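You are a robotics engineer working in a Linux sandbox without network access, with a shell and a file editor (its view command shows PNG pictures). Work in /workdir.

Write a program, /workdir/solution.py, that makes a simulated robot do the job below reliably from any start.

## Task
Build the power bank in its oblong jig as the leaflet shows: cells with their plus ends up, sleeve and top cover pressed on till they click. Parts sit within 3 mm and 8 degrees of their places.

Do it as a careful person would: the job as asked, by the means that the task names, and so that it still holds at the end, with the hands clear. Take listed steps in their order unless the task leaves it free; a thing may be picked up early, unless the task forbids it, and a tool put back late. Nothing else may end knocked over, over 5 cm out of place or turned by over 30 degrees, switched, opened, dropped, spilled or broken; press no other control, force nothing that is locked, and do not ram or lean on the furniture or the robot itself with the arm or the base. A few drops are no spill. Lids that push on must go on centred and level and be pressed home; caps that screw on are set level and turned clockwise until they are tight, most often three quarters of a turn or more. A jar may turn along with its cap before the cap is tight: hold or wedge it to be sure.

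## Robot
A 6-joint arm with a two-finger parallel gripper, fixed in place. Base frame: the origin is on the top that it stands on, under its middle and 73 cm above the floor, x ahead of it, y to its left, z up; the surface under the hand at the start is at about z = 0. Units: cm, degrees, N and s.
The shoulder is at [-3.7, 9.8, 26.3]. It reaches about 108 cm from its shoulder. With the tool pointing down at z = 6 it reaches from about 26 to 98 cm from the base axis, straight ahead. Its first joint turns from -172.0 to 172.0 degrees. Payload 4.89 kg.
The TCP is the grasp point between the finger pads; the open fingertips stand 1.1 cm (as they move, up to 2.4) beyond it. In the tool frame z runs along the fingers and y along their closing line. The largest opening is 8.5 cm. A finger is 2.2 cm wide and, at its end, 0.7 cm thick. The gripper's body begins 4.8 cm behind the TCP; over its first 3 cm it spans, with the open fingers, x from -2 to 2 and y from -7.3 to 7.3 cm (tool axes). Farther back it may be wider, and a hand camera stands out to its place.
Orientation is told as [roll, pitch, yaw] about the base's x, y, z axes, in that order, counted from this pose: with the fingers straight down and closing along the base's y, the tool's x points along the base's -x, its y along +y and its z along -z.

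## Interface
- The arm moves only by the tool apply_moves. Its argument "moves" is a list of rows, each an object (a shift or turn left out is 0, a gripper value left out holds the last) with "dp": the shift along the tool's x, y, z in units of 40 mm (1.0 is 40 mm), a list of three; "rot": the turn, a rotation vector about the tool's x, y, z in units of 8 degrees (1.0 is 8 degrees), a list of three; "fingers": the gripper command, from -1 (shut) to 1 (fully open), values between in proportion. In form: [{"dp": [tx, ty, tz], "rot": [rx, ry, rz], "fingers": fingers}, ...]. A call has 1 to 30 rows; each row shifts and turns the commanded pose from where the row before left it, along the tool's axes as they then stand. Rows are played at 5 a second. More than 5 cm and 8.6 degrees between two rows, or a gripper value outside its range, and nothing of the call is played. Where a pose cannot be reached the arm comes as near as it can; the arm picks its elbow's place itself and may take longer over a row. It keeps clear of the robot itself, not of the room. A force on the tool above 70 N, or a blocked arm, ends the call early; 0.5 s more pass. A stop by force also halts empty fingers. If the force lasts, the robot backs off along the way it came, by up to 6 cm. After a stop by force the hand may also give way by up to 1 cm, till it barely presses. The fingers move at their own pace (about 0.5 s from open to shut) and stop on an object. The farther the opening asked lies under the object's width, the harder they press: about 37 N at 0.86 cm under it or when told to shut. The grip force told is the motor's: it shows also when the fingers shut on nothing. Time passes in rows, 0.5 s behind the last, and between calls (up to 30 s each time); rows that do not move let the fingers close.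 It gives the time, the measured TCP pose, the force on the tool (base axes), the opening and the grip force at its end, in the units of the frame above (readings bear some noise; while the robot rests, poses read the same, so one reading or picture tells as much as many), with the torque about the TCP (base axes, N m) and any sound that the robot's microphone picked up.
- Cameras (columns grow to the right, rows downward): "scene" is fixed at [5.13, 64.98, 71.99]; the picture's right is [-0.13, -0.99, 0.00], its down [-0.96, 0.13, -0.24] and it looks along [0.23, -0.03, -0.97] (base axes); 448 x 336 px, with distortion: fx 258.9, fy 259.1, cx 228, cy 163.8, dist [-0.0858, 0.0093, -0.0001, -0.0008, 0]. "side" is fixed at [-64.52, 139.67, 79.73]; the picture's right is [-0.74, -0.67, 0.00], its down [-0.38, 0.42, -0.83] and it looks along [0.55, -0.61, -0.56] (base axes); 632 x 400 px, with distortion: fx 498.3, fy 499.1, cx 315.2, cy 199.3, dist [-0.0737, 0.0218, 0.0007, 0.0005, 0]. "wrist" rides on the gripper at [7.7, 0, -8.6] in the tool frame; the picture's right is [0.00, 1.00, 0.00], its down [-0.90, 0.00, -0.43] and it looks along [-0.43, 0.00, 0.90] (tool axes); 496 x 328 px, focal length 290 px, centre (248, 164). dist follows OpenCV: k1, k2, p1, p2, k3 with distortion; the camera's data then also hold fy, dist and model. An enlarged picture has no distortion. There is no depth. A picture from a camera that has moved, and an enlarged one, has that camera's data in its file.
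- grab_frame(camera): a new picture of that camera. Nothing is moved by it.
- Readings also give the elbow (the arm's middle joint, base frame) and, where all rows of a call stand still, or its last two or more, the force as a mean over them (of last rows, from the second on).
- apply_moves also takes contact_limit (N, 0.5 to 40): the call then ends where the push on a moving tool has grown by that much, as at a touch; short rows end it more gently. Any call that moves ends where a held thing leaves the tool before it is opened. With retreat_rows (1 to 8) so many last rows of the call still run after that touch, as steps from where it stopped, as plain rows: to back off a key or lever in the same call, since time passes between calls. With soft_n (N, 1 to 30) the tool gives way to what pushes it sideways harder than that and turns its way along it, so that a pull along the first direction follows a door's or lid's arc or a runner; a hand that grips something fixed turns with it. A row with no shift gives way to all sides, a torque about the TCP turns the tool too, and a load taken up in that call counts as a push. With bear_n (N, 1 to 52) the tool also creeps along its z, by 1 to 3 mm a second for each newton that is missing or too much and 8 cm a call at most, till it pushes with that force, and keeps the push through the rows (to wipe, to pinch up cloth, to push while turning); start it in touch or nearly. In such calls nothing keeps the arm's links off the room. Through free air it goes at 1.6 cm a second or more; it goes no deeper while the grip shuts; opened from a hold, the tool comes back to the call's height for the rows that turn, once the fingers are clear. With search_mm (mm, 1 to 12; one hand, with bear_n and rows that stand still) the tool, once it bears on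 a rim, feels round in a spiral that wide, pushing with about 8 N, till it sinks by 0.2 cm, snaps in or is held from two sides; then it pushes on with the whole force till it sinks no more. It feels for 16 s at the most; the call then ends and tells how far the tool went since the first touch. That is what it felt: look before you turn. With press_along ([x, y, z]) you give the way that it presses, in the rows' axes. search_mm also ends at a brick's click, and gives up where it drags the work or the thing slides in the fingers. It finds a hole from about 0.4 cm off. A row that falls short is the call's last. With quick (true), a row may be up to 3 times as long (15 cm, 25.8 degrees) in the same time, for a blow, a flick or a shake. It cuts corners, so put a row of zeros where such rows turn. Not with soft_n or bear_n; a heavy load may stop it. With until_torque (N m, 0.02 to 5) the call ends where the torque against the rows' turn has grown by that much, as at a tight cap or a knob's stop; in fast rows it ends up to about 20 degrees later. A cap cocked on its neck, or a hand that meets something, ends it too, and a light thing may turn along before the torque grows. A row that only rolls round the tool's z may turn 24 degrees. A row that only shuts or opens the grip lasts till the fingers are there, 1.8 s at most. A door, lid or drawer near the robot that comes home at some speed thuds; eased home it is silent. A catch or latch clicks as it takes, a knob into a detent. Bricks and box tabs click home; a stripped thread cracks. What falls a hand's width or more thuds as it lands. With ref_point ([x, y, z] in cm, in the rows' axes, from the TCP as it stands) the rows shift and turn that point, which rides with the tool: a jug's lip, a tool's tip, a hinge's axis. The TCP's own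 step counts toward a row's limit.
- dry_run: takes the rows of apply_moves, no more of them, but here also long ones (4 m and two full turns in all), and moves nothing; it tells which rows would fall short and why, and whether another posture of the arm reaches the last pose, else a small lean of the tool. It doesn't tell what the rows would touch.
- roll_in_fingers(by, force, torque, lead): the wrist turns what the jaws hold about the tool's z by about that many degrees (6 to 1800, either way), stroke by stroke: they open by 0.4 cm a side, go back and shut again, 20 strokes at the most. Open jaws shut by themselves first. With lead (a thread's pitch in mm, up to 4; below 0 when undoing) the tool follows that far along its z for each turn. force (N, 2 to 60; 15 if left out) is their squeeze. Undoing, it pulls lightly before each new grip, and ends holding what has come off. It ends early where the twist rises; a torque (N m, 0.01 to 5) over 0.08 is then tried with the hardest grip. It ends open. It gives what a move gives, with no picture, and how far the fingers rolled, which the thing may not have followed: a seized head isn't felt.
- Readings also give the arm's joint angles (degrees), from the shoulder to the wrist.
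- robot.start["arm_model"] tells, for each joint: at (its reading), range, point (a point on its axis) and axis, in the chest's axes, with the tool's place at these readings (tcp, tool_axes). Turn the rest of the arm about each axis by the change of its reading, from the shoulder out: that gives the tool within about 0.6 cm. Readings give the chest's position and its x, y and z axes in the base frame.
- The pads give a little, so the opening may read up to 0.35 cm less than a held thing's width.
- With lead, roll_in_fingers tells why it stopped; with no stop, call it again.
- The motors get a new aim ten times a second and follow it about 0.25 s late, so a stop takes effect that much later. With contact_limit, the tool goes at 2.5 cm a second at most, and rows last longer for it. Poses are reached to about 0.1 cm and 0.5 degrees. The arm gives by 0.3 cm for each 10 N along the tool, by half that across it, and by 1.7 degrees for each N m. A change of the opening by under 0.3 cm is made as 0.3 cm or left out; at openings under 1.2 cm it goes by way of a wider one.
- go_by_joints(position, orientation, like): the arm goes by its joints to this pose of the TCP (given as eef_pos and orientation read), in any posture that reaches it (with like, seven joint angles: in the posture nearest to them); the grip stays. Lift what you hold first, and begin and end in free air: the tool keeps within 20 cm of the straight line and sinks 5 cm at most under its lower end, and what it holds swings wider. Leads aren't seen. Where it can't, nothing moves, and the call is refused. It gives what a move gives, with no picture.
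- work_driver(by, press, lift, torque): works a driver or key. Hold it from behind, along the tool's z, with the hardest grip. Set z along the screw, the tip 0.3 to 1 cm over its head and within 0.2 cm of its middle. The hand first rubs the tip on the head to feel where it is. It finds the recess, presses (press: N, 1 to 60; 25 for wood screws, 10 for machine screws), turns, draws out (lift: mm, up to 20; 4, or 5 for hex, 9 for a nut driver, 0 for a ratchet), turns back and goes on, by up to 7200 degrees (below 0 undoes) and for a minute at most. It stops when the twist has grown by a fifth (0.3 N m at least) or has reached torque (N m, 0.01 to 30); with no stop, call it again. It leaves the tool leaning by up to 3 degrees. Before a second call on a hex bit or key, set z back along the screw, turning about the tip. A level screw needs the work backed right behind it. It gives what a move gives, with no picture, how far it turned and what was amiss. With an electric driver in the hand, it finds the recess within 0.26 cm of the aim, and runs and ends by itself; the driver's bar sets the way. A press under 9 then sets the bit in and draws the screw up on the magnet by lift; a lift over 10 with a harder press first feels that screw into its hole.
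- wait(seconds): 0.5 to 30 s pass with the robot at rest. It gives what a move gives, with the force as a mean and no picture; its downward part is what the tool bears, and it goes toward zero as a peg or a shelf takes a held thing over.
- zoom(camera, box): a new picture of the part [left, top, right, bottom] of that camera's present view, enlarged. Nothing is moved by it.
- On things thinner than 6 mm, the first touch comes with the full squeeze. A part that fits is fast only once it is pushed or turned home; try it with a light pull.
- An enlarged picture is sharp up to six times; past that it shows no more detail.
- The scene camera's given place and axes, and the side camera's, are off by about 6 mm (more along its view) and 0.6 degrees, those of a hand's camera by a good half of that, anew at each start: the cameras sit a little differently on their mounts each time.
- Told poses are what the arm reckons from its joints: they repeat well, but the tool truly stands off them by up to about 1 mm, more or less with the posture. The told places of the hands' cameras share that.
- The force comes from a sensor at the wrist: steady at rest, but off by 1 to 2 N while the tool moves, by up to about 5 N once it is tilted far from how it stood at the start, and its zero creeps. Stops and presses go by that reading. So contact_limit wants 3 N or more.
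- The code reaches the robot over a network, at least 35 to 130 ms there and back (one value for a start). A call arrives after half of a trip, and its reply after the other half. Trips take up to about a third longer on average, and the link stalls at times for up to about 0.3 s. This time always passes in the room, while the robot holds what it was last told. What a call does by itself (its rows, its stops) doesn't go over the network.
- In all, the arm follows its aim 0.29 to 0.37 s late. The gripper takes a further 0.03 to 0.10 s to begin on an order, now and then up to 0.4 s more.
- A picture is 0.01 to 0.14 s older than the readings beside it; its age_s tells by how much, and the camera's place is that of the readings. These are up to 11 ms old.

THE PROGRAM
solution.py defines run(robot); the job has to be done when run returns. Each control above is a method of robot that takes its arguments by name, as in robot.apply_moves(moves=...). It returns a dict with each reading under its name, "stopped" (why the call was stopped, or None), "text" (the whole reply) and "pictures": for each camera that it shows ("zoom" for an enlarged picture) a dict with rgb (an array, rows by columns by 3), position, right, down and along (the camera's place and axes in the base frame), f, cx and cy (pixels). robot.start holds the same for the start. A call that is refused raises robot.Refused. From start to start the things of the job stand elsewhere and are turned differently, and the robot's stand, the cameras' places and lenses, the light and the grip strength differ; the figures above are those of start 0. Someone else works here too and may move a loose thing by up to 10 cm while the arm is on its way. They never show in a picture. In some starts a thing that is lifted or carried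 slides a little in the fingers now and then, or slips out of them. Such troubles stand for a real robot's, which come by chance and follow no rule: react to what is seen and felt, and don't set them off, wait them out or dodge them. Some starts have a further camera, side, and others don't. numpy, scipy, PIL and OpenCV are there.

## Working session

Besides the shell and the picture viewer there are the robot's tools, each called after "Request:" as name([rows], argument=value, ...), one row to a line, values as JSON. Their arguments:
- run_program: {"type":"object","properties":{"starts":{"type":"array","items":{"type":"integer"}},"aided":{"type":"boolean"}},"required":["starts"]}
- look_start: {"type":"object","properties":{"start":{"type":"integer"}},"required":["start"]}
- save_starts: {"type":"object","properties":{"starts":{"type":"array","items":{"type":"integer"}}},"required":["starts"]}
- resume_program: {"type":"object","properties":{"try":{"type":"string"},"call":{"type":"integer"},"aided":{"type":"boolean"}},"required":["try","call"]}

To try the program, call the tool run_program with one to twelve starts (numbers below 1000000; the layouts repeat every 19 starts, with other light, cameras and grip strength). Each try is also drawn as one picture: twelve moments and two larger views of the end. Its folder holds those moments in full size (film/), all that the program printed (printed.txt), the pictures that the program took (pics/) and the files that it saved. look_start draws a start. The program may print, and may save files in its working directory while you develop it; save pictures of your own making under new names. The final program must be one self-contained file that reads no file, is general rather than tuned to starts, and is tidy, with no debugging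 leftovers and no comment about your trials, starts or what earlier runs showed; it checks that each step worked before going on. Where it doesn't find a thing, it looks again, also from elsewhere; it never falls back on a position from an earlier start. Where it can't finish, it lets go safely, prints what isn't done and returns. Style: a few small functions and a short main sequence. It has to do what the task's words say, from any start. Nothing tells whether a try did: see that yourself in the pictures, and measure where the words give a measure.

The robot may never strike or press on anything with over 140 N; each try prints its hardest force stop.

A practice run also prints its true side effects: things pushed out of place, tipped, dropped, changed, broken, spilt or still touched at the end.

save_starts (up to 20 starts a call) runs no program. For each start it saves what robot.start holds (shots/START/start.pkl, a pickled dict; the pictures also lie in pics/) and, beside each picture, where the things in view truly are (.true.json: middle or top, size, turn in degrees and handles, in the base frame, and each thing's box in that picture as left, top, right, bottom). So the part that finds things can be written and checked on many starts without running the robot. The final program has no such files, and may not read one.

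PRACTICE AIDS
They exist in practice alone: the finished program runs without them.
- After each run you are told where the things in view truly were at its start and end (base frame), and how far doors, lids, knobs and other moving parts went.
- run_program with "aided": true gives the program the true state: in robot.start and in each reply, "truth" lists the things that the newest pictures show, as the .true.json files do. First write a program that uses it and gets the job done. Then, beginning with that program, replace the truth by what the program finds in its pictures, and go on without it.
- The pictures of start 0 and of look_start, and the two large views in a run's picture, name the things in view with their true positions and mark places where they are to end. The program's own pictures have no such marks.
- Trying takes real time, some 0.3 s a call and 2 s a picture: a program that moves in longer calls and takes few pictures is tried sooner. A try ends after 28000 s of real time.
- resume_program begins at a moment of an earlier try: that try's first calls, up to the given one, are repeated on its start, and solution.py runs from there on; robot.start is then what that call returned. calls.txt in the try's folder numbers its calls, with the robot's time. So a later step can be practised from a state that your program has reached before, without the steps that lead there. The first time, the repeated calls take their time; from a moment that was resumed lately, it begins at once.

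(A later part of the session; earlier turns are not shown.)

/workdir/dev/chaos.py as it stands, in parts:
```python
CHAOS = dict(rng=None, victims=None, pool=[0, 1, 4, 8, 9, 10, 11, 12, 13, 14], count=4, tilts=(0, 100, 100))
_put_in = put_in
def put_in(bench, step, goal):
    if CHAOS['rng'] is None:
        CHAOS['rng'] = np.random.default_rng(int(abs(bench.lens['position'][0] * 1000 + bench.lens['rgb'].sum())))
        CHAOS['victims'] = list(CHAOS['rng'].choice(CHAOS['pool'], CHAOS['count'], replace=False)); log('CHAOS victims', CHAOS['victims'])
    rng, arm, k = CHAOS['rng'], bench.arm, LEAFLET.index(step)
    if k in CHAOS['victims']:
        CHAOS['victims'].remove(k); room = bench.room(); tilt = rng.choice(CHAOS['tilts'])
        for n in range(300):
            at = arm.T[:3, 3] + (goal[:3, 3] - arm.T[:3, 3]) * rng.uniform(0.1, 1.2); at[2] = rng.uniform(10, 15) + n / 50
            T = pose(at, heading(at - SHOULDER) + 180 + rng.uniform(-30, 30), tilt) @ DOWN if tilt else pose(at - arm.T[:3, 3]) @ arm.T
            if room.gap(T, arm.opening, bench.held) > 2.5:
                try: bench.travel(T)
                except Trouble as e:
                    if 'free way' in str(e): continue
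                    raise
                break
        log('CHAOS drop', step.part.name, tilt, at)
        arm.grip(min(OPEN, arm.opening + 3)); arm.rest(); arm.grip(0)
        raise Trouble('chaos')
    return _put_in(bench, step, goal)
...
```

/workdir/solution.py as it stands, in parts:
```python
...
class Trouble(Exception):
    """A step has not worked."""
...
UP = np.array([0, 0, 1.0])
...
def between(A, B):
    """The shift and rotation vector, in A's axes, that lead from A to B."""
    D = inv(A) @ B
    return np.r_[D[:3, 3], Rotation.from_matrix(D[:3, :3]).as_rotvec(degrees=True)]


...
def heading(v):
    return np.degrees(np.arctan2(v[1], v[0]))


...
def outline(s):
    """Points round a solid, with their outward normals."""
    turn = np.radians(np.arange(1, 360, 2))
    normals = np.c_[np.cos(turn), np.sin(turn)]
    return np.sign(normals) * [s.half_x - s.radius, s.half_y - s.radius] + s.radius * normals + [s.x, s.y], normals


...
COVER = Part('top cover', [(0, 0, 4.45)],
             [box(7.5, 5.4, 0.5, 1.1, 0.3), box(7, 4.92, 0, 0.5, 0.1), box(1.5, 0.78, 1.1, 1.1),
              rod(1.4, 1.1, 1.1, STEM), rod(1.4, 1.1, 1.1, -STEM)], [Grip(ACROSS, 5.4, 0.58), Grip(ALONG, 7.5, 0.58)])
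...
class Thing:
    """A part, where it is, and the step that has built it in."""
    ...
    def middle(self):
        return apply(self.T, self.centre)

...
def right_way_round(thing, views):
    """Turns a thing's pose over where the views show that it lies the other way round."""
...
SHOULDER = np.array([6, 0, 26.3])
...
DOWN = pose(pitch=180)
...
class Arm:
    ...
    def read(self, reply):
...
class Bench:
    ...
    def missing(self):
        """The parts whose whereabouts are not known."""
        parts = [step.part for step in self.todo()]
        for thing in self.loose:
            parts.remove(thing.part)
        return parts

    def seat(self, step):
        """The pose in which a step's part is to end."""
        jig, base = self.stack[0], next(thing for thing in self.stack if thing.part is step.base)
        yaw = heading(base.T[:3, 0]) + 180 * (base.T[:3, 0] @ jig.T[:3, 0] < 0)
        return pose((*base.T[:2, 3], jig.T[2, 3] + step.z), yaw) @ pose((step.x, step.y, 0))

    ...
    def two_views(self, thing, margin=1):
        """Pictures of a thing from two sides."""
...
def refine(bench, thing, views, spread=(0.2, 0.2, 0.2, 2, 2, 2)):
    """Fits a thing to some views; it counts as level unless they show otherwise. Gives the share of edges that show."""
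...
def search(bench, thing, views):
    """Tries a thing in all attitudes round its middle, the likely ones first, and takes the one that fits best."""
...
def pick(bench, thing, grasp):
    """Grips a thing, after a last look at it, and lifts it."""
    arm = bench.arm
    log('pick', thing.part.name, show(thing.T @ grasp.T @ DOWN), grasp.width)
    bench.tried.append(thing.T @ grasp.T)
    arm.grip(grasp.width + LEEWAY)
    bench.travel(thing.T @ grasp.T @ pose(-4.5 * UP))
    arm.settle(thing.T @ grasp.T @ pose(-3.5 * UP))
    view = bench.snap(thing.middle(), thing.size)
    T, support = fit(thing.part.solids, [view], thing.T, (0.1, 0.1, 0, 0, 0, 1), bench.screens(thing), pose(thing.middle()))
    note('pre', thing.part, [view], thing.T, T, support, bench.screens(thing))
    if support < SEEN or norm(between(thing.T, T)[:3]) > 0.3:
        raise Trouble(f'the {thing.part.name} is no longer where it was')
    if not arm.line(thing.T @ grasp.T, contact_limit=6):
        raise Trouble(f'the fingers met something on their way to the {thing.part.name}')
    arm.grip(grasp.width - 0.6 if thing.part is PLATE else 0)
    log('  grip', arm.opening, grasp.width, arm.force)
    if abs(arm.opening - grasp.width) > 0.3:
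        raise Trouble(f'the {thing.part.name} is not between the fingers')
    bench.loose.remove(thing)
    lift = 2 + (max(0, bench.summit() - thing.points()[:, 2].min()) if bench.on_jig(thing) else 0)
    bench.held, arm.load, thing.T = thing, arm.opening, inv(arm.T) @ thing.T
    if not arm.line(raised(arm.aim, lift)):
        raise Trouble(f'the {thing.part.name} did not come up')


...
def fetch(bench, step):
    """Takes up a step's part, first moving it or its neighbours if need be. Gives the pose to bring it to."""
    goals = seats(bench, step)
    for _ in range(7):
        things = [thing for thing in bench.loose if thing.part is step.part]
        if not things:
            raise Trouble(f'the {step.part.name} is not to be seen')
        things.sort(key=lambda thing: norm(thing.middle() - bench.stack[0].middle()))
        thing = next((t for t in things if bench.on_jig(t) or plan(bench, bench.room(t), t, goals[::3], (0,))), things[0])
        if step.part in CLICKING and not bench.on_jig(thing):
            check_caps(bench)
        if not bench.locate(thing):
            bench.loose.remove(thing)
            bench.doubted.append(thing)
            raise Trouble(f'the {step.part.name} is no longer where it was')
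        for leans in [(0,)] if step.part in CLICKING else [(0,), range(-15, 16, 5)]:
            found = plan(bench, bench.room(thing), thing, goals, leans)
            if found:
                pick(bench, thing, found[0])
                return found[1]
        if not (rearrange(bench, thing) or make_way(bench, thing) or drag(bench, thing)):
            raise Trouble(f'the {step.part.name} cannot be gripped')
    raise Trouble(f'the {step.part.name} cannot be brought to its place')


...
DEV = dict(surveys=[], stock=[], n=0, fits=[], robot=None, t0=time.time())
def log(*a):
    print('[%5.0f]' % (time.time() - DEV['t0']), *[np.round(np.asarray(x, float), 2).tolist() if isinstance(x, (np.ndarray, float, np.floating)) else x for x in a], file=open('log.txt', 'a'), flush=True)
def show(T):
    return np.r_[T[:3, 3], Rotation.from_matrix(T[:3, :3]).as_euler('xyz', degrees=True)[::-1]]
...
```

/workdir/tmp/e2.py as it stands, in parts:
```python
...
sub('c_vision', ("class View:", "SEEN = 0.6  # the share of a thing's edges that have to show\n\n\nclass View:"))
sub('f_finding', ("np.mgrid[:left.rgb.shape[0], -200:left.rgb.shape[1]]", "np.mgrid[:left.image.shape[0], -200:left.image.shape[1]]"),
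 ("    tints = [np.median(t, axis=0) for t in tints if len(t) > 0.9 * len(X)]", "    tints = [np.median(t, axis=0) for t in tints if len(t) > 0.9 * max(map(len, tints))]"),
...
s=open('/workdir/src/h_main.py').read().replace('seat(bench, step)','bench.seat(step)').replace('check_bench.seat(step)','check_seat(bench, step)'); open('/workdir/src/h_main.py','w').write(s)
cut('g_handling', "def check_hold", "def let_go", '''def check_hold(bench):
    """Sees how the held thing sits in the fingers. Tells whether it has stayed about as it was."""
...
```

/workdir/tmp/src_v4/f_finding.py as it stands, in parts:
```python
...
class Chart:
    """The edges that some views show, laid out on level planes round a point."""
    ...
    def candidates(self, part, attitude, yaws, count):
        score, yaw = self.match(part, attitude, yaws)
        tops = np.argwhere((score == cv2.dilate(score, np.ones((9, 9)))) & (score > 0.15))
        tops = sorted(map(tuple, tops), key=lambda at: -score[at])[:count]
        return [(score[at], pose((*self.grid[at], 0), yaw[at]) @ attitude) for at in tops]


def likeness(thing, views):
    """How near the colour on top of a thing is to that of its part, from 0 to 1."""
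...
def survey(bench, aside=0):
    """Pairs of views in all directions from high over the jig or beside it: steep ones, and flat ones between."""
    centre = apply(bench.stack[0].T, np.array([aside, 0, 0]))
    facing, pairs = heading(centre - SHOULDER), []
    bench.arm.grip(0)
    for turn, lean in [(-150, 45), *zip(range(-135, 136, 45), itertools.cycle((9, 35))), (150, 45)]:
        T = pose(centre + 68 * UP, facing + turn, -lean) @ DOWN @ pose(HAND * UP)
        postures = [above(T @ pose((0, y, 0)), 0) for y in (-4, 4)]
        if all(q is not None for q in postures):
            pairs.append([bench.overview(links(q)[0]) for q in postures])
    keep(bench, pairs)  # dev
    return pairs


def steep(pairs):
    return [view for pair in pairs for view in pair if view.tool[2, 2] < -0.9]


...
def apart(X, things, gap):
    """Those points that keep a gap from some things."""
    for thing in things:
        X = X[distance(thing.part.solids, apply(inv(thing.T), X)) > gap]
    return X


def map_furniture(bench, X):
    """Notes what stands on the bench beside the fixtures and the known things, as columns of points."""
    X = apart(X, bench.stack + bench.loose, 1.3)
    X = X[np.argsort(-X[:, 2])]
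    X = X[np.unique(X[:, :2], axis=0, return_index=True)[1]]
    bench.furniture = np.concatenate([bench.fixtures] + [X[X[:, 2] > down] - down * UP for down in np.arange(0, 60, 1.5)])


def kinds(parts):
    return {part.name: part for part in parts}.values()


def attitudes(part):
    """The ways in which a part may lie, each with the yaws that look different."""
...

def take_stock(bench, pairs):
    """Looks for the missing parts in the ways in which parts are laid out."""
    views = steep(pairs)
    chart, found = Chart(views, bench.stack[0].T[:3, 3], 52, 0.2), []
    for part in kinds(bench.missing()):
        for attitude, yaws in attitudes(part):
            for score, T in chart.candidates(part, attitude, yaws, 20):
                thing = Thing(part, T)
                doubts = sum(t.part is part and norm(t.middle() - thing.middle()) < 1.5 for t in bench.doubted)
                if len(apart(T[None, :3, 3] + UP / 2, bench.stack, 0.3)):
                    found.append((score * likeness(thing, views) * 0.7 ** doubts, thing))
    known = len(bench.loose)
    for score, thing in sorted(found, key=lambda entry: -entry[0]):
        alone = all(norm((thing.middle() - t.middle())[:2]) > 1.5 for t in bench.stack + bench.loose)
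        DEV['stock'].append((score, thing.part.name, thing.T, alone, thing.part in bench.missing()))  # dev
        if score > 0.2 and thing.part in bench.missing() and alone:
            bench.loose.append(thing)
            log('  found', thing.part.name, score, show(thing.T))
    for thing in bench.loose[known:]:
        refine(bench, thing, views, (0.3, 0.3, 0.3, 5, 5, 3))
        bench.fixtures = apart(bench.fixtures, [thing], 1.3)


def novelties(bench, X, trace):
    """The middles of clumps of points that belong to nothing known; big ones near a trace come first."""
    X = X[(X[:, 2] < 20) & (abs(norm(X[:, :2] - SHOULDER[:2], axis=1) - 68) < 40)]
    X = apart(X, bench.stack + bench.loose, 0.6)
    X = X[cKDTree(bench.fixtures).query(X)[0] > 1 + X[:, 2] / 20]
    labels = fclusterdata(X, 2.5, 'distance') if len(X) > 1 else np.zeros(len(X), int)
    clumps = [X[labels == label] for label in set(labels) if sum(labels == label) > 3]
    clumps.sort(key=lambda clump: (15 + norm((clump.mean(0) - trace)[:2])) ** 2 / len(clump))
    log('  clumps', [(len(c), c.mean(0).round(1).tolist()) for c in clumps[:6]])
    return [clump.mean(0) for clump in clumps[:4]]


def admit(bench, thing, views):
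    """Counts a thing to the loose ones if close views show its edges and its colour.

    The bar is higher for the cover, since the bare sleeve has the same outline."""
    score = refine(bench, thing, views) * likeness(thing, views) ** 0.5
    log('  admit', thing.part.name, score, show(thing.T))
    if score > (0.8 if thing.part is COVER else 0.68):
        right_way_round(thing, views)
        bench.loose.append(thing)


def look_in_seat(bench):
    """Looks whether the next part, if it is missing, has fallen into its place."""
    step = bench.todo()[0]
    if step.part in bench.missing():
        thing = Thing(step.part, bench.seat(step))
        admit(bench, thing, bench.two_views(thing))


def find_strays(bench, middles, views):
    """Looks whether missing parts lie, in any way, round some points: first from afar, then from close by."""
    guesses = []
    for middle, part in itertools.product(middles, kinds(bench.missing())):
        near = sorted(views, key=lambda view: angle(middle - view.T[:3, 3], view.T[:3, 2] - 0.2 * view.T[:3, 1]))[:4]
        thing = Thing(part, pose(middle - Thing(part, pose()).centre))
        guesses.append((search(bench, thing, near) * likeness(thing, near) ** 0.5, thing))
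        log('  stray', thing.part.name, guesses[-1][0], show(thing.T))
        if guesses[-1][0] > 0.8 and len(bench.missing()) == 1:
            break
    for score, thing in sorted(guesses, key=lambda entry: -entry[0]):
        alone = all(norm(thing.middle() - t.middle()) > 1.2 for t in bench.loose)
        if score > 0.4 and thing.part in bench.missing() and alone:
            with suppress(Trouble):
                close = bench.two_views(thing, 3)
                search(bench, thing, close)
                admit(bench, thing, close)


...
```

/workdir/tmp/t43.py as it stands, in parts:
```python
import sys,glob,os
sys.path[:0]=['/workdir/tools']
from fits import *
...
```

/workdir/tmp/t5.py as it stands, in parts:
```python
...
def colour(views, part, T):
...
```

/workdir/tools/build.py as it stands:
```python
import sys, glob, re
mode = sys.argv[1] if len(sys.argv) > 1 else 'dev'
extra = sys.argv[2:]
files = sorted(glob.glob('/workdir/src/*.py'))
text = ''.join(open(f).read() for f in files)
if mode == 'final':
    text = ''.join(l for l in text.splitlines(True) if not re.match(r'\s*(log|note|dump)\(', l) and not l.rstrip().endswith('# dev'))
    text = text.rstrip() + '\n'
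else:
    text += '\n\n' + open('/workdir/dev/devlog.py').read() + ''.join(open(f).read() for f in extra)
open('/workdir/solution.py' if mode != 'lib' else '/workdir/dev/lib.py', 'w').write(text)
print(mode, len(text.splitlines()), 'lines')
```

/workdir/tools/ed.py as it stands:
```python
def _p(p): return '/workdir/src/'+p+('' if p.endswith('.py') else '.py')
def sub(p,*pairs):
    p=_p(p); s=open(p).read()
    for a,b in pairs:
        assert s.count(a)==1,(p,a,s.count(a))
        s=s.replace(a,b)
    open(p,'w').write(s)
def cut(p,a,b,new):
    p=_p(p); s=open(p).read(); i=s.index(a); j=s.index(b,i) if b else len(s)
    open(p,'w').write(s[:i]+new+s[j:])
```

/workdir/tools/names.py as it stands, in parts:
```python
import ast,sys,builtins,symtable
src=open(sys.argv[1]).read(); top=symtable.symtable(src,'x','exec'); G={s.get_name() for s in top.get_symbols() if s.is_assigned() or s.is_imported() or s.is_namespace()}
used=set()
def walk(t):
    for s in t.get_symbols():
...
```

```bash
cd /workdir && cat > tmp/e3.py <<'E'
import sys; sys.path[:0]=['/workdir/tools']
from ed import *
sub('f_finding',
('''"""Pairs of views in all directions from high over the jig or beside it: steep ones, and flat ones between."""''',
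 '''"""Pairs of views, steep and flat, in all directions from high over the jig or beside it."""'''),
('''    for turn, lean in [(-150, 45), *zip(range(-135, 136, 45), itertools.cycle((9, 35))), (150, 45)]:
''','''    for turn, lean in itertools.product(range(-150, 151, 60), (10, 40)):
'''))
cut('f_finding','def take_stock','def novelties','''def trust(bench, thing):
    """Falls from 1 with each time that a part was wrongly taken to lie here."""
    return 0.7 ** sum(t.part is thing.part and norm(t.middle() - thing.middle()) < 2 for t in bench.doubted)


def admit(bench, thing, views):
    """Counts a thing to the loose ones if close views show its edges and its colour.

    The bar is higher for the cover, since the bare sleeve has the same outline."""
    score = refine(bench, thing, views) * likeness(thing, views) ** 0.5
    log('  admit', thing.part.name, score, show(thing.T))
    if score > (0.78 if thing.part is COVER else 0.64):
        right_way_round(thing, views)
        bench.loose.append(thing)


def take_stock(bench, pairs):
    """Looks for the missing parts in the ways in which parts are laid out, at doubtful places also from close by."""
    views = steep(pairs)
    chart, found = Chart(views, bench.stack[0].T[:3, 3], 52, 0.2), []
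    for part in kinds(bench.missing()):
        for attitude, yaws in attitudes(part):
            for score, T in chart.candidates(part, attitude, yaws, 20):
                thing = Thing(part, T)
                if len(apart(T[None, :3, 3] + UP / 2, bench.stack, 0.3)) and within_reach(T[:3, 3]):
                    found.append((score * likeness(thing, views) * trust(bench, thing), thing))
    for score, thing in sorted(found, key=lambda entry: -entry[0]):
        alone = all(norm((thing.middle() - t.middle())[:2]) > 1.5 for t in bench.stack + bench.loose)
        DEV['stock'].append((score, thing.part.name, thing.T, alone, thing.part in bench.missing()))  # dev
        if score > 0.2 and thing.part in bench.missing() and alone:
            log('  found', thing.part.name, score, show(thing.T))
            refine(bench, thing, views, (0.3, 0.3, 0.3, 5, 5, 3))
            if score > 0.45:
                bench.loose.append(thing)
            else:
                with suppress(Trouble):
                    admit(bench, thing, bench.two_views(thing))
    bench.fixtures = apart(bench.fixtures, bench.loose, 1.3)


''')
sub('f_finding',
('''    X = X[(X[:, 2] < 20) & (abs(norm(X[:, :2] - SHOULDER[:2], axis=1) - 68) < 40)]
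    X = apart(X, bench.stack + bench.loose, 0.6)
''','''    X = apart(X[(X[:, 2] < 20) & within_reach(X)], bench.stack + bench.loose, 0.6)
'''),
('''def kinds(parts):''','''def within_reach(X):
    return abs(norm(X[..., :2] - SHOULDER[:2], axis=-1) - 68) < 40


def kinds(parts):'''),
('''        guesses.append((search(bench, thing, near) * likeness(thing, near) ** 0.5, thing))''',
 '''        guesses.append((search(bench, thing, near) * likeness(thing, near) ** 0.5 * trust(bench, thing), thing))'''),
('''    take_stock(bench, pairs)
    map_furniture(bench, X)
''','''    take_stock(bench, pairs)
    map_furniture(bench, X)
    if bench.missing():
        bench.doubted = []
'''))
s=open('/workdir/src/f_finding.py').read()
i=s.rindex('def admit'); j=s.index('def look_in_seat')
open('/workdir/src/f_finding.py','w').write(s[:i]+s[j:])
sub('e_bench',('''    def seat(self, step):''','''    def doubt(self, thing, why):
        """Strikes a thing off the loose ones, and gives the trouble to raise."""
        self.loose.remove(thing)
        self.doubted.append(thing)
        return Trouble(f'the {thing.part.name} {why}')

    def seat(self, step):'''))
sub('g_handling',("""        raise Trouble(f'the {thing.part.name} is not between the fingers')""","""        raise bench.doubt(thing, 'is not between the fingers')"""))
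sub('h_main',("""            bench.loose.remove(thing)
            bench.doubted.append(thing)
            raise Trouble(f'the {step.part.name} is no longer where it was')""","""            raise bench.doubt(thing, 'is no longer where it was')"""),
("""            raise Trouble(f'the {step.part.name} cannot be gripped')""","""            raise bench.doubt(thing, 'cannot be gripped')"""))
E
python3 tmp/e3.py && python3 - <<'E'
s=open('/workdir/dev/chaos.py').read()
s=s.replace("tilts=(0, 100, 100)","tilts=(0, 70, 80)").replace("at[2] = rng.uniform(10, 15) + n / 50","at[2] = rng.uniform(10, 15) + n / 25")
s=s.replace("heading(at - SHOULDER) + 180 + rng.uniform(-30, 30), tilt) @ DOWN","heading(at - SHOULDER) + rng.uniform(-30, 30), -tilt) @ DOWN")
s=s.replace("log('CHAOS drop', step.part.name, tilt, at)","log('CHAOS drop', step.part.name, tilt, at, n, arm.T[:3, 3])")
open('/workdir/dev/chaos.py','w').write(s)
E
python3 tools/build.py dev && python3 tools/names.py solution.py | head -30
```

```text
dev 1388 lines
unused local inner in skin
unused local z in edges
unused local solids in fit
unused local screens in fit
unused local d in measure
unused local reach in measure
unused local marks in right_way_round
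unused local view in right_way_round
unused local end in fingers
unused local end in hand
unused local without in room
unused local self in todo
unused local thing in screens
unused local yaw in candidates
unused local middle in likeness
unused local T in survey
unused local back in face_leaflet
unused local sides in get_to_know
unused local facing in drag
unused local bench in seats
unused globals {'run'}
long lines [222, 280, 432, 450, 535, 635, 692, 707, 721, 866, 981, 1003, 1074, 1156, 1250, 1328, 1361, 1370, 1378, 1379, 1385]
```

```bash
cd /workdir && cp -r src tmp/src_v5 && python3 tools/build.py dev dev/chaos.py
```

```text
dev 1415 lines
```

Request:
run_program(starts=[35,38,26,44,39], aided=true)

```text
start 35: the program ran to its end; ended at 4829 s after 4061 calls; force stops 0; side effects: pb top on the floor; picture: runs/026_start35/film.png
truly, at the start (base frame, cm): black bottom cap middle [77.2, -4.2, 0.9], turned 3.0 degrees; yellow cell spacer middle [46.2, -1.7, 1.1], turned -94.0 degrees; green round cell middle [67.8, 8.1, 3.3], turned -48.0 degrees; green round cell middle [49.5, 7.1, 3.3], turned -15.0 degrees; green round cell middle [45.0, 33.5, 3.3], turned -42.0 degrees; green round cell middle [65.9, 2.0, 3.3], turned 16.0 degrees; green round cell middle [41.7, 11.0, 3.3], turned -31.0 degrees; green round cell middle [57.5, -8.1, 3.3], turned 100.0 degrees; orange cell spacer middle [76.2, 4.9, 1.4], turned -93.0 degrees; blue contact plate middle [95.2, -1.0, 1.2], turned -10.0 degrees; green converter board middle [68.0, 25.7, 1.1], turned -73.0 degrees; red push cap middle [61.9, 27.0, 1.0], turned 3.0 degrees; white torch lens middle [103.7, -5.9, 0.9], turned 154.0 degrees; teal case sleeve middle [102.7, 13.4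, 2.7], turned 52.0 degrees; black top cover middle [88.6, 24.9, 0.6], turned -56.0 degrees; wooden cell block middle [49.0, 17.0, 0.8], turned 0.0 degrees
truly, at the end (base frame, cm): black bottom cap middle [68.0, 14.5, 1.9], turned 180.0 degrees; yellow cell spacer middle [68.0, 14.5, 2.5], turned 0.0 degrees; green round cell middle [68.0, 13.5, 4.8], turned -115.0 degrees; green round cell middle [65.9, 13.5, 4.8], turned 5.0 degrees; green round cell middle [70.1, 15.6, 4.8], turned -67.0 degrees; green round cell middle [68.0, 15.6, 4.8], turned 118.0 degrees; green round cell middle [70.1, 13.5, 4.8], turned -43.0 degrees; green round cell middle [65.9, 15.6, 4.8], turned 114.0 degrees; orange cell spacer middle [68.0, 14.5, 8.3], turned -180.0 degrees; blue contact plate middle [68.1, 14.6, 8.5], turned 0.0 degrees; green converter board middle [68.1, 14.6, 9.8], turned 0.0 degrees; red push cap middle [70.2, 14.6, 10.2], turned -10.0 degrees; white torch lens middle [66.0, 14.6, 10.1], turned 169.0 degrees; teal case sleeve middle [68.0, 14.5, 6.3], turned 0.0 degrees; black top cover middle [46.2, -51.5, -72.4], turned 103.0 degrees; wooden cell block middle [49.0, 17.0, 0.8], turned 0.0 degrees
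Stopped because the top cover is not to be seen. Not built in: top cover.

start 38: the program ran to its end; ended at 4143 s after 3818 calls; force stops 0; side effects: none; picture: runs/026_start38/film.png
truly, at the start (base frame, cm): black bottom cap middle [24.3, 56.6, 0.9], turned -168.0 degrees; yellow cell spacer middle [-2.8, 95.9, 1.1], turned -141.0 degrees; green round cell middle [1.3, 87.6, 3.3], turned 132.0 degrees; green round cell middle [22.5, 75.6, 3.3], turned -137.0 degrees; green round cell middle [28.7, 94.7, 3.3], turned -94.0 degrees; green round cell middle [7.0, 81.8, 3.3], turned 154.0 degrees; green round cell middle [16.8, 52.0, 3.3], turned -45.0 degrees; green round cell middle [-2.6, 84.4, 3.3], turned -177.0 degrees; orange cell spacer middle [13.2, 28.9, 1.4], turned 1.0 degrees; blue contact plate middle [1.5, 42.0, 1.2], turned -90.0 degrees; green converter board middle [0.6, 74.9, 1.1], turned 145.0 degrees; red push cap middle [9.4, 94.8, 1.0], turned 53.0 degrees; white torch lens middle [28.9, 41.8, 0.9], turned 176.0 degrees; teal case sleeve middle [-4.5, 50.1, 2.7], turned 171.0 degrees; black top cover middle [5.7, 53.2, 0.6], turned 113.0 degrees; yellow current meter middle [28.0, 19.7, 5.6], turned -90.0 degrees
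truly, at the end (base frame, cm): black bottom cap middle [14.5, 67.0, 1.9], turned -90.0 degrees; yellow cell spacer middle [14.6, 67.0, 2.5], turned 90.0 degrees; green round cell middle [13.5, 64.9, 4.8], turned 130.0 degrees; green round cell middle [13.5, 67.1, 4.8], turned 155.0 degrees; green round cell middle [15.7, 64.9, 4.8], turned -23.0 degrees; green round cell middle [13.5, 69.1, 4.8], turned 172.0 degrees; green round cell middle [15.6, 67.0, 4.8], turned -115.0 degrees; green round cell middle [15.6, 69.2, 4.8], turned 178.0 degrees; orange cell spacer middle [14.6, 67.0, 8.3], turned 90.0 degrees; blue contact plate middle [14.6, 67.1, 8.5], turned -90.0 degrees; green converter board middle [14.6, 67.1, 9.8], turned -90.0 degrees; red push cap middle [7.4, 102.0, 0.7], turned 108.0 degrees; white torch lens middle [14.6, 69.2, 10.1], turned -156.0 degrees; teal case sleeve middle [-4.5, 50.1, 2.7], turned 171.0 degrees; black top cover middle [5.7, 53.2, 0.6], turned 113.0 degrees; wooden cell block middle [17.0, 86.0, 0.8], turned -90.0 degrees
Stopped because the push cap is no longer where it was. Not built in: push cap, sleeve, top cover.

start 26: the program ran to its end; ended at 2978 s after 2728 calls; force stops 0; side effects: none; picture: runs/026_start26/film.png
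truly, at the start (base frame, cm): black bottom cap middle [5.5, 86.2, 0.9], turned 167.0 degrees; yellow cell spacer middle [-5.3, 92.6, 1.1], turned 4.0 degrees; green round cell middle [25.1, 76.3, 3.3], turned 67.0 degrees; green round cell middle [28.3, 95.1, 3.3], turned 42.0 degrees; green round cell middle [21.5, 61.7, 3.3], turned -33.0 degrees; green round cell middle [9.4, 92.9, 3.3], turned -64.0 degrees; green round cell middle [28.6, 80.7, 3.3], turned -108.0 degrees; green round cell middle [4.7, 78.4, 3.3], turned 24.0 degrees; orange cell spacer middle [-3.6, 63.8, 1.4], turned 12.0 degrees; blue contact plate middle [2.4, 41.3, 1.2], turned -105.0 degrees; green converter board middle [-0.9, 50.6, 1.1], turned -95.0 degrees; red push cap middle [-4.4, 71.1, 1.0], turned 46.0 degrees; white torch lens middle [26.0, 53.2, 0.9], turned 81.0 degrees; teal case sleeve middle [25.1, 38.6, 2.7], turned 86.0 degrees; black top cover middle [18.2, 53.4, 0.6], turned 6.0 degrees; yellow current meter middle [28.0, 24.7, 5.6], turned -90.0 degrees
truly, at the end (base frame, cm): black bottom cap middle [14.5, 72.0, 1.9], turned 90.0 degrees; yellow cell spacer middle [14.5, 72.1, 2.5], turned -90.0 degrees; green round cell middle [13.4, 72.0, 4.8], turned 163.0 degrees; green round cell middle [15.5, 69.9, 4.8], turned 111.0 degrees; green round cell middle [13.5, 69.9, 4.8], turned 22.0 degrees; green round cell middle [15.6, 74.2, 4.8], turned -44.0 degrees; green round cell middle [13.5, 74.2, 4.8], turned -70.0 degrees; green round cell middle [15.5, 72.0, 4.8], turned -62.0 degrees; orange cell spacer middle [14.5, 72.1, 8.3], turned 90.0 degrees; blue contact plate middle [14.5, 72.1, 8.5], turned 90.0 degrees; green converter board middle [14.5, 72.1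, 9.8], turned -90.0 degrees; red push cap middle [14.5, 70.0, 10.2], turned 32.0 degrees; white torch lens middle [14.5, 74.2, 10.1], turned 89.0 degrees; teal case sleeve middle [14.5, 72.0, 6.3], turned 90.0 degrees; black top cover middle [14.5, 72.0, 10.5], turned 90.0 degrees; leaflet middle [42.6, 80.9, 13.3], turned -92.0 degrees
The power bank is built.

start 44: the program ran to its end; ended at 3897 s after 2952 calls; force stops 0; side effects: none; picture: runs/026_start44/film.png
truly, at the start (base frame, cm): black bottom cap middle [5.8, 79.4, 0.9], turned 176.0 degrees; yellow cell spacer middle [13.9, 98.7, 1.1], turned 141.0 degrees; green round cell middle [-3.8, 84.9, 3.3], turned 144.0 degrees; green round cell middle [27.7, 72.1, 3.3], turned -54.0 degrees; green round cell middle [30.2, 87.3, 3.3], turned 120.0 degrees; green round cell middle [-5.3, 92.3, 3.3], turned 167.0 degrees; green round cell middle [25.8, 93.9, 3.3], turned 136.0 degrees; green round cell middle [26.8, 55.1, 3.3], turned 64.0 degrees; orange cell spacer middle [-6.9, 66.3, 1.4], turned -87.0 degrees; blue contact plate middle [13.8, 55.1, 1.2], turned -90.0 degrees; green converter board middle [14.9, 45.6, 1.1], turned 111.0 degrees; red push cap middle [1.3, 68.7, 1.0], turned 160.0 degrees; white torch lens middle [22.1, 73.0, 0.9], turned -82.0 degrees; teal case sleeve middle [27.2, 47.9, 2.7], turned -79.0 degrees; black top cover middle [2.3, 62.6, 0.6], turned 169.0 degrees; white spacer block middle [10.0, 42.0, 0.5], turned -90.0 degrees
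truly, at the end (base frame, cm): black bottom cap middle [14.5, 67.0, 1.9], turned 90.0 degrees; yellow cell spacer middle [14.5, 67.0, 2.5], turned -90.0 degrees; green round cell middle [13.5, 69.1, 4.8], turned 155.0 degrees; green round cell middle [13.5, 67.0, 4.8], turned -51.0 degrees; green round cell middle [15.6, 69.1, 4.8], turned 120.0 degrees; green round cell middle [15.6, 64.8, 4.8], turned -154.0 degrees; green round cell middle [13.4, 64.8, 4.8], turned 134.0 degrees; green round cell middle [15.6, 67.0, 4.8], turned -18.0 degrees; orange cell spacer middle [14.5, 67.0, 8.3], turned -90.0 degrees; blue contact plate middle [14.5, 67.0, 8.5], turned -90.0 degrees; green converter board middle [14.5, 67.0, 9.8], turned -90.0 degrees; red push cap middle [14.5, 64.9, 10.2], turned 147.0 degrees; white torch lens middle [14.5, 69.1, 10.1], turned 2.0 degrees; teal case sleeve middle [14.5, 67.0, 6.3], turned 90.0 degrees; black top cover middle [14.5, 67.0, 10.5], turned -90.0 degrees; white spacer block middle [13.8, 55.1, 0.5], turned -90.0 degrees
The power bank is built.

start 39: the program ran to its end; ended at 3218 s after 2750 calls; force stops 0; side effects: none; picture: runs/026_start39/film.png
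truly, at the start (base frame, cm): black bottom cap middle [4.8, 79.0, 0.9], turned -96.0 degrees; yellow cell spacer middle [28.3, 95.5, 1.1], turned -71.0 degrees; green round cell middle [-4.6, 73.3, 3.3], turned 161.0 degrees; green round cell middle [7.4, 64.9, 3.3], turned -2.0 degrees; green round cell middle [-2.2, 55.7, 3.3], turned -142.0 degrees; green round cell middle [25.4, 88.6, 3.3], turned 52.0 degrees; green round cell middle [21.6, 84.8, 3.3], turned -101.0 degrees; green round cell middle [-2.9, 88.4, 3.3], turned 14.0 degrees; orange cell spacer middle [25.1, 74.7, 1.4], turned -32.0 degrees; blue contact plate middle [4.3, 48.0, 1.2], turned -79.0 degrees; green converter board middle [16.1, 59.2, 1.1], turned 135.0 degrees; red push cap middle [3.0, 86.0, 1.0], turned -9.0 degrees; white torch lens middle [17.3, 52.0, 0.9], turned -153.0 degrees; teal case sleeve middle [22.7, 39.9, 2.7], turned -108.0 degrees; black top cover middle [11.1, 36.9, 0.6], turned 166.0 degrees; white spacer block middle [4.3, 48.0, 0.5], turned -79.0 degrees
truly, at the end (base frame, cm): black bottom cap middle [14.5, 72.0, 1.9], turned -90.0 degrees; yellow cell spacer middle [14.5, 72.0, 2.5], turned -90.0 degrees; green round cell middle [15.6, 74.1, 4.8], turned 157.0 degrees; green round cell middle [13.4, 72.0, 4.8], turned -85.0 degrees; green round cell middle [13.4, 69.9, 4.8], turned -155.0 degrees; green round cell middle [15.5, 72.0, 4.8], turned -74.0 degrees; green round cell middle [13.4, 74.1, 4.8], turned -65.0 degrees; green round cell middle [15.5, 69.8, 4.8], turned -5.0 degrees; orange cell spacer middle [14.4, 72.0, 8.3], turned 90.0 degrees; blue contact plate middle [14.5, 72.0, 8.5], turned -90.0 degrees; green converter board middle [14.4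, 72.0, 9.8], turned -90.0 degrees; red push cap middle [14.4, 69.9, 10.2], turned -4.0 degrees; white torch lens middle [14.4, 74.1, 10.1], turned -149.0 degrees; teal case sleeve middle [14.5, 72.0, 6.3], turned 90.0 degrees; black top cover middle [14.5, 72.0, 10.5], turned -90.0 degrees; leaflet middle [41.7, 67.3, 13.3], turned -89.0 degrees
The power bank is built.
```

```bash
cd /workdir; python3 tools/tr.py 026_start26 026_start44 026_start39 | cut -c1-170
```

```text
== 026_start26 [ 2480] ['peak MB 477']
44 TROUBLE the bottom cap is no longer where it was
69  admit bottom cap 0.91 [-1.8, 82.43, -0.05, -10.78, 0.0, 0.0]
98  slipped [25.2, 76.3, 9.8, 70.9, -0.0, 0.0] 0.0
121  admit cell 0.91 [25.21, 76.22, 0.04, -115.02, 0.0, 0.0]
153 CHAOS drop cell 80 [12.3, 75.8, 16.4] 49 [12.3, 75.7, 16.3]
154  heard : thud
175  admit cell 0.81 [-7.5, 80.77, 0.85, 0.0, 90.0, -62.5]
204 rearr cell 0,0 tool 70
208 TROUBLE the fingers met something on their way to the cell
225 rearr cell 0,0 tool 70
229 TROUBLE the fingers met something on their way to the cell
246 rearr cell 0,0 tool 70
250 TROUBLE the fingers met something on their way to the cell
267 rearr cell 90,88 tool 0
277 rearr cell 0,0 tool 65
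322 CHAOS drop contact plate 80 [10.1, 60.7, 17.9] 104 [10.1, 60.7, 17.9]
323  heard : thud
339  admit contact plate 0.95 [13.36, 63.6, 0.55, -150.42, 5.38, -9.09]
347  slipped [13.3, 63.1, 4.7, 29.9, -5.3, 9.0] 3.5
363  admit contact plate 0.96 [13.18, 63.52, 0.56, -156.58, 4.26, -9.49]
393  heard : thud
395  slipped [22.1, 60.1, 14.8, 55.2, -0.4, 0.0] 0.
409  admit lens 0.91 [22.11, 60.18, -0.03, -79.09, 0.0, -0.0]
440  in hand [0.0, -0.0, 1.5, 0.0, 4.9, 0.3] 0.6 7.5
454  in hand [0.5, -0.0, 2.1, -0.3, 34.6, 0.6] 0.7 7.5
486 CHAOS drop top cover 0 [16.9, 60.1, 14.4] 1 [16.9, 60.0, 14.4]
487  heard : thud
492  admit top cover 0.66 [14.47, 72.07, 9.28, -90.68, 1.41, 2.94]
498  admit top cover 0.94 [17.22, 56.34, -0.03, 35.1, -0.0, 0.0]
== 026_start44 [ 6800] ['peak MB 486']
47 CHAOS drop bottom cap 0 [7.8, 76.5, 10.2] 0 [7.9, 76.5, 10.2]
72  admit bottom cap 0.9 [7.9, 76.56, -0.01, -5.16, 0.0, 0.0]
85 rearr yellow spacer 0,0 tool 30
187 CHAOS drop contact plate 70 [14.3, 63.2, 15.6] 28 [14.3, 63.3, 15.6]
220 TROUBLE the contact plate is not to be seen
412  admit contact plate 0.9 [24.83, 56.19, 0.4, -101.52, 0.0, -180.0]
416 rearr contact plate 70,0 tool 70
425 TROUBLE the contact plate is no longer where it was
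442  admit contact plate 0.99 [-1.51, 81.02, 0.02, 0.54, -0.0, 0.0]
459 CHAOS drop board 70 [14.5, 70.4, 14.4] 17 [14.4, 70.4, 14.4]
460  heard : thud
477  admit board 0.95 [11.41, 91.1, 1.0, -90.06, 0.02, 27.19]
497 CHAOS drop lens 70 [17.9, 70.8, 15.3] 10 [17.9, 70.9, 15.3]
498  heard : thud
514  admit lens 0.91 [14.34, 76.81, 0.02, 6.44, 0.0, 0.0]
558  PUT sleeve [-0.0, 0.0, 0.4, 0.1, 0.0, -0.0] [-0.4, 0.8, -1.5] False
== 026_start39 [ 5882] ['peak MB 479']
46 CHAOS drop bottom cap 70 [12.9, 73.0, 15.4] 30 [12.8, 73.1, 15.4]
47  heard : thud
72  admit bottom cap 0.79 [16.53, 83.57, 0.93, 5.51, 0.17, 21.33]
88 rearr cell 0,0 tool 0
97 rearr yellow spacer 0,0 tool 30
210 CHAOS drop board 80 [14.0, 74.2, 18.0] 144 [14.1, 74.3, 17.9]
231  admit board 0.57 [20.47, 79.24, 1.66, 171.23, 0.09, 130.71]
237 TROUBLE the board is not to be seen
257  admit board 0.64 [20.5, 79.25, 1.66, -8.76, -0.23, -131.34]
263 TROUBLE the board is not to be seen
283  admit board 0.61 [14.6, 72.06, 6.99, -90.7, 1.99, 176.01]
286  admit board 0.62 [20.48, 79.25, 1.69, -8.8, -0.31, -131.08]
289 TROUBLE the board is not to be seen
309  admit board 0.65 [20.49, 79.25, 1.65, -8.74, -0.18, -131.28]
315 rearr board 0,-50 tool 60
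324 TROUBLE the board is no longer where it was
344  admit board 0.94 [-1.95, 62.6, -0.0, 29.67, 0.0, 0.0]
351 TROUBLE the board is no longer where it was
368  admit board 0.94 [5.82, 56.9, 0.03, 29.63, 0.0, 0.0]
387 CHAOS drop lens 0 [16.6, 56.5, 13.2] 1 [16.6, 56.4, 13.1]
388  heard : thud
402  admit lens 0.92 [16.69, 56.46, 0.03, -55.26, 0.0, 0.0]
411  PUT lens [0.0, 0.0, 0.9, -0.0, 0.2, 0.1] [0.4, 0.6, 0.6] False
413  PUT lens [-0.0, 0.0, 0.9, 0.2, 0.2, -0.0] [-0.1, 0.0, 0.6] False
417  PUT lens [0.0, 0.0, 0.9, 0.0, 0.0, 0.1] [0.5, 0.1, 0.9] False
419  PUT lens [0.0, 0.0, 0.9, -0.0, 0.0, -0.0] [0.3, -0.3, 0.8] False
423  PUT lens [0.0, -0.0, 0.9, 0.0, -0.0, -0.2] [0.5, 0.6, 0.6] False
425  PUT lens [0.0, 0.0, 0.9, 0.0, -0.0, 0.3] [0.8, 0.3, 0.9] False
426 TROUBLE the lens does not go in
450 CHAOS drop push cap 0 [5.0, 82.9, 11.3] 0 [5.1, 82.9, 11.3]
463  admit push cap 0.79 [5.11, 83.0, 0.04, 30.18, 0.0, -0.0]
```

```bash
cd /workdir && python3 tools/tr.py 026_start35 026_start38 | cut -c1-170
```

```text
== 026_start35 [ 9349] ['peak MB 487']
137 CHAOS drop orange spacer 80 [73.5, 8.0, 15.2] 8 [73.6, 8.0, 15.2]
138  heard : thud
161  admit orange spacer 0.77 [68.63, 6.67, 2.61, -178.61, 15.19, -165.08]
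165 rearr orange spacer 0,-50 tool 75
174 TROUBLE the orange spacer is no longer where it was
190  admit orange spacer 0.97 [57.73, 1.2, 0.02, 89.94, -0.0, -0.0]
217 CHAOS drop board 70 [68.0, 22.5, 14.0] 9 [67.9, 22.6, 13.9]
218  heard : thud
233  admit board 0.94 [81.39, 30.05, 0.04, 32.86, -0.0, 0.0]
299 CHAOS drop sleeve 70 [71.5, 7.5, 14.8] 2 [71.5, 7.6, 14.7]
300  heard : thud
318  admit sleeve 0.81 [63.42, 7.93, 0.9, 23.36, -0.1, 18.68]
355  PUT sleeve [-0.1, 0.0, 0.5, 0.3, 0.2, -0.3] [-0.6, 1.0, -0.5] False
375 CHAOS drop top cover 70 [65.4, 13.2, 18.1] 93 [65.4, 13.0, 18.2]
376  heard : thud
408 TROUBLE the top cover is not to be seen
412  admit top cover 0.62 [68.07, 14.57, 9.33, -0.42, -0.65, -3.85]
425  pinched 1.5 24.8
442 TROUBLE the top cover is not to be seen
446  admit top cover 0.64 [68.09, 14.6, 9.28, -0.3, -0.52, -3.47]
478 TROUBLE the top cover is not to be seen
482  admit top cover 0.66 [68.08, 14.57, 9.26, -0.43, -1.4, -4.36]
500 TROUBLE the top cover is not to be seen
538  admit top cover 0.62 [68.08, 14.59, 9.3, -0.46, -0.67, -3.88]
564 TROUBLE the top cover is not to be seen
568  admit top cover 0.65 [68.08, 14.6, 9.29, -0.43, -0.69, -3.57]
594 TROUBLE the top cover is not to be seen
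598  admit top cover 0.63 [68.07, 14.59, 9.3, -0.35, -0.52, -3.62]
619 TROUBLE the top cover is not to be seen
623  admit top cover 0.64 [68.08, 14.59, 9.27, -0.35, -0.51, -3.42]
656 TROUBLE the top cover is not to be seen
660  admit top cover 0.64 [68.08, 14.59, 9.29, -0.34, -0.82, -3.69]
690 TROUBLE the top cover is not to be seen
694  admit top cover 0.66 [68.06, 14.58, 9.3, -0.35, -0.5, -3.44]
721 TROUBLE the top cover is not to be seen
725  admit top cover 0.6 [68.09, 14.57, 9.33, -0.36, -0.6, -3.94]
741 TROUBLE the top cover is not to be seen
== 026_start38 [ 5518] ['peak MB 479']
43  admit cell 0.93 [1.33, 87.6, -0.05, 52.8, 0.0, 0.0]
48  admit push cap 0.92 [9.46, 94.75, -0.05, -136.51, 0.0, 0.0]
67  PUT yellow spacer [0.0, 0.0, 0.5, 0.3, 0.1, 0.1] [-1.0, -0.3, 1.9] False
69  PUT yellow spacer [-0.0, 0.0, 0.6, 0.0, 0.1, 0.0] [-0.5, 0.0, 1.4] False
143  PUT cell [0.0, 0.1, 0.4, 0.3, 0.1, -0.0] [-1.1, -1.3, -1.9] False
162 CHAOS drop contact plate 0 [9.1, 56.4, 14.6] 0 [9.2, 56.4, 14.6]
163  heard : thud
179  admit contact plate 0.95 [9.46, 56.3, 0.6, -85.57, -3.89, -12.85]
197 CHAOS drop board 70 [8.1, 70.6, 14.7] 15 [8.1, 70.6, 14.7]
198  heard : thud
219  admit board 0.95 [1.26, 78.17, -0.05, 91.92, 0.0, 0.0]
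224 rearr board 0,0 tool -0
254 rearr board 0,0 tool 0
266 TROUBLE the board is no longer where it was
287  admit board 0.96 [6.02, 75.58, -0.05, 120.14, 0.0, 0.0]
292 rearr board 0,0 tool -0
322 rearr board 0,0 tool 0
335 TROUBLE the board is not between the fingers
355  admit board 0.93 [-1.32, 71.11, -0.06, 119.33, -0.0, 0.0]
384 CHAOS drop push cap 80 [13.9, 68.9, 18.1] 80 [13.8, 68.9, 18.0]
385  heard : thud
404 TROUBLE the push cap is not to be seen
440  admit push cap 0.75 [7.76, 103.26, 0.55, 0.0, 90.0, 141.09]
444 drag push cap [6.9, 102.4, 3.8, 79.4, -30.0, 0.0] [-2.3, -8.6, 0.0]
450 TROUBLE the push cap is no longer where it was
462  admit push cap 0.75 [7.97, 103.06, 0.52, 0.0, 90.0, 148.81]
466 drag push cap [7.1, 102.2, 3.8, 79.3, -30.0, -0.0] [-2.3, -8.6, 0.0]
472 TROUBLE the push cap is no longer where it was
484  admit push cap 0.82 [8.26, 102.97, 0.52, 0.0, 90.0, 154.96]
488 drag push cap [7.3, 102.2, 3.8, 79.2, -30.0, 0.0] [-2.3, -8.6, 0.0]
494 TROUBLE the push cap is no longer where it was
512 TROUBLE the push cap is not to be seen
617  admit push cap 0.78 [8.26, 102.8, 0.56, 0.0, 90.0, 158.25]
621 drag push cap [7.2, 102.1, 3.8, 79.2, -30.0, 0.0] [-2.3, -8.6, 0.0]
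627 TROUBLE the push cap is no longer where it was
```

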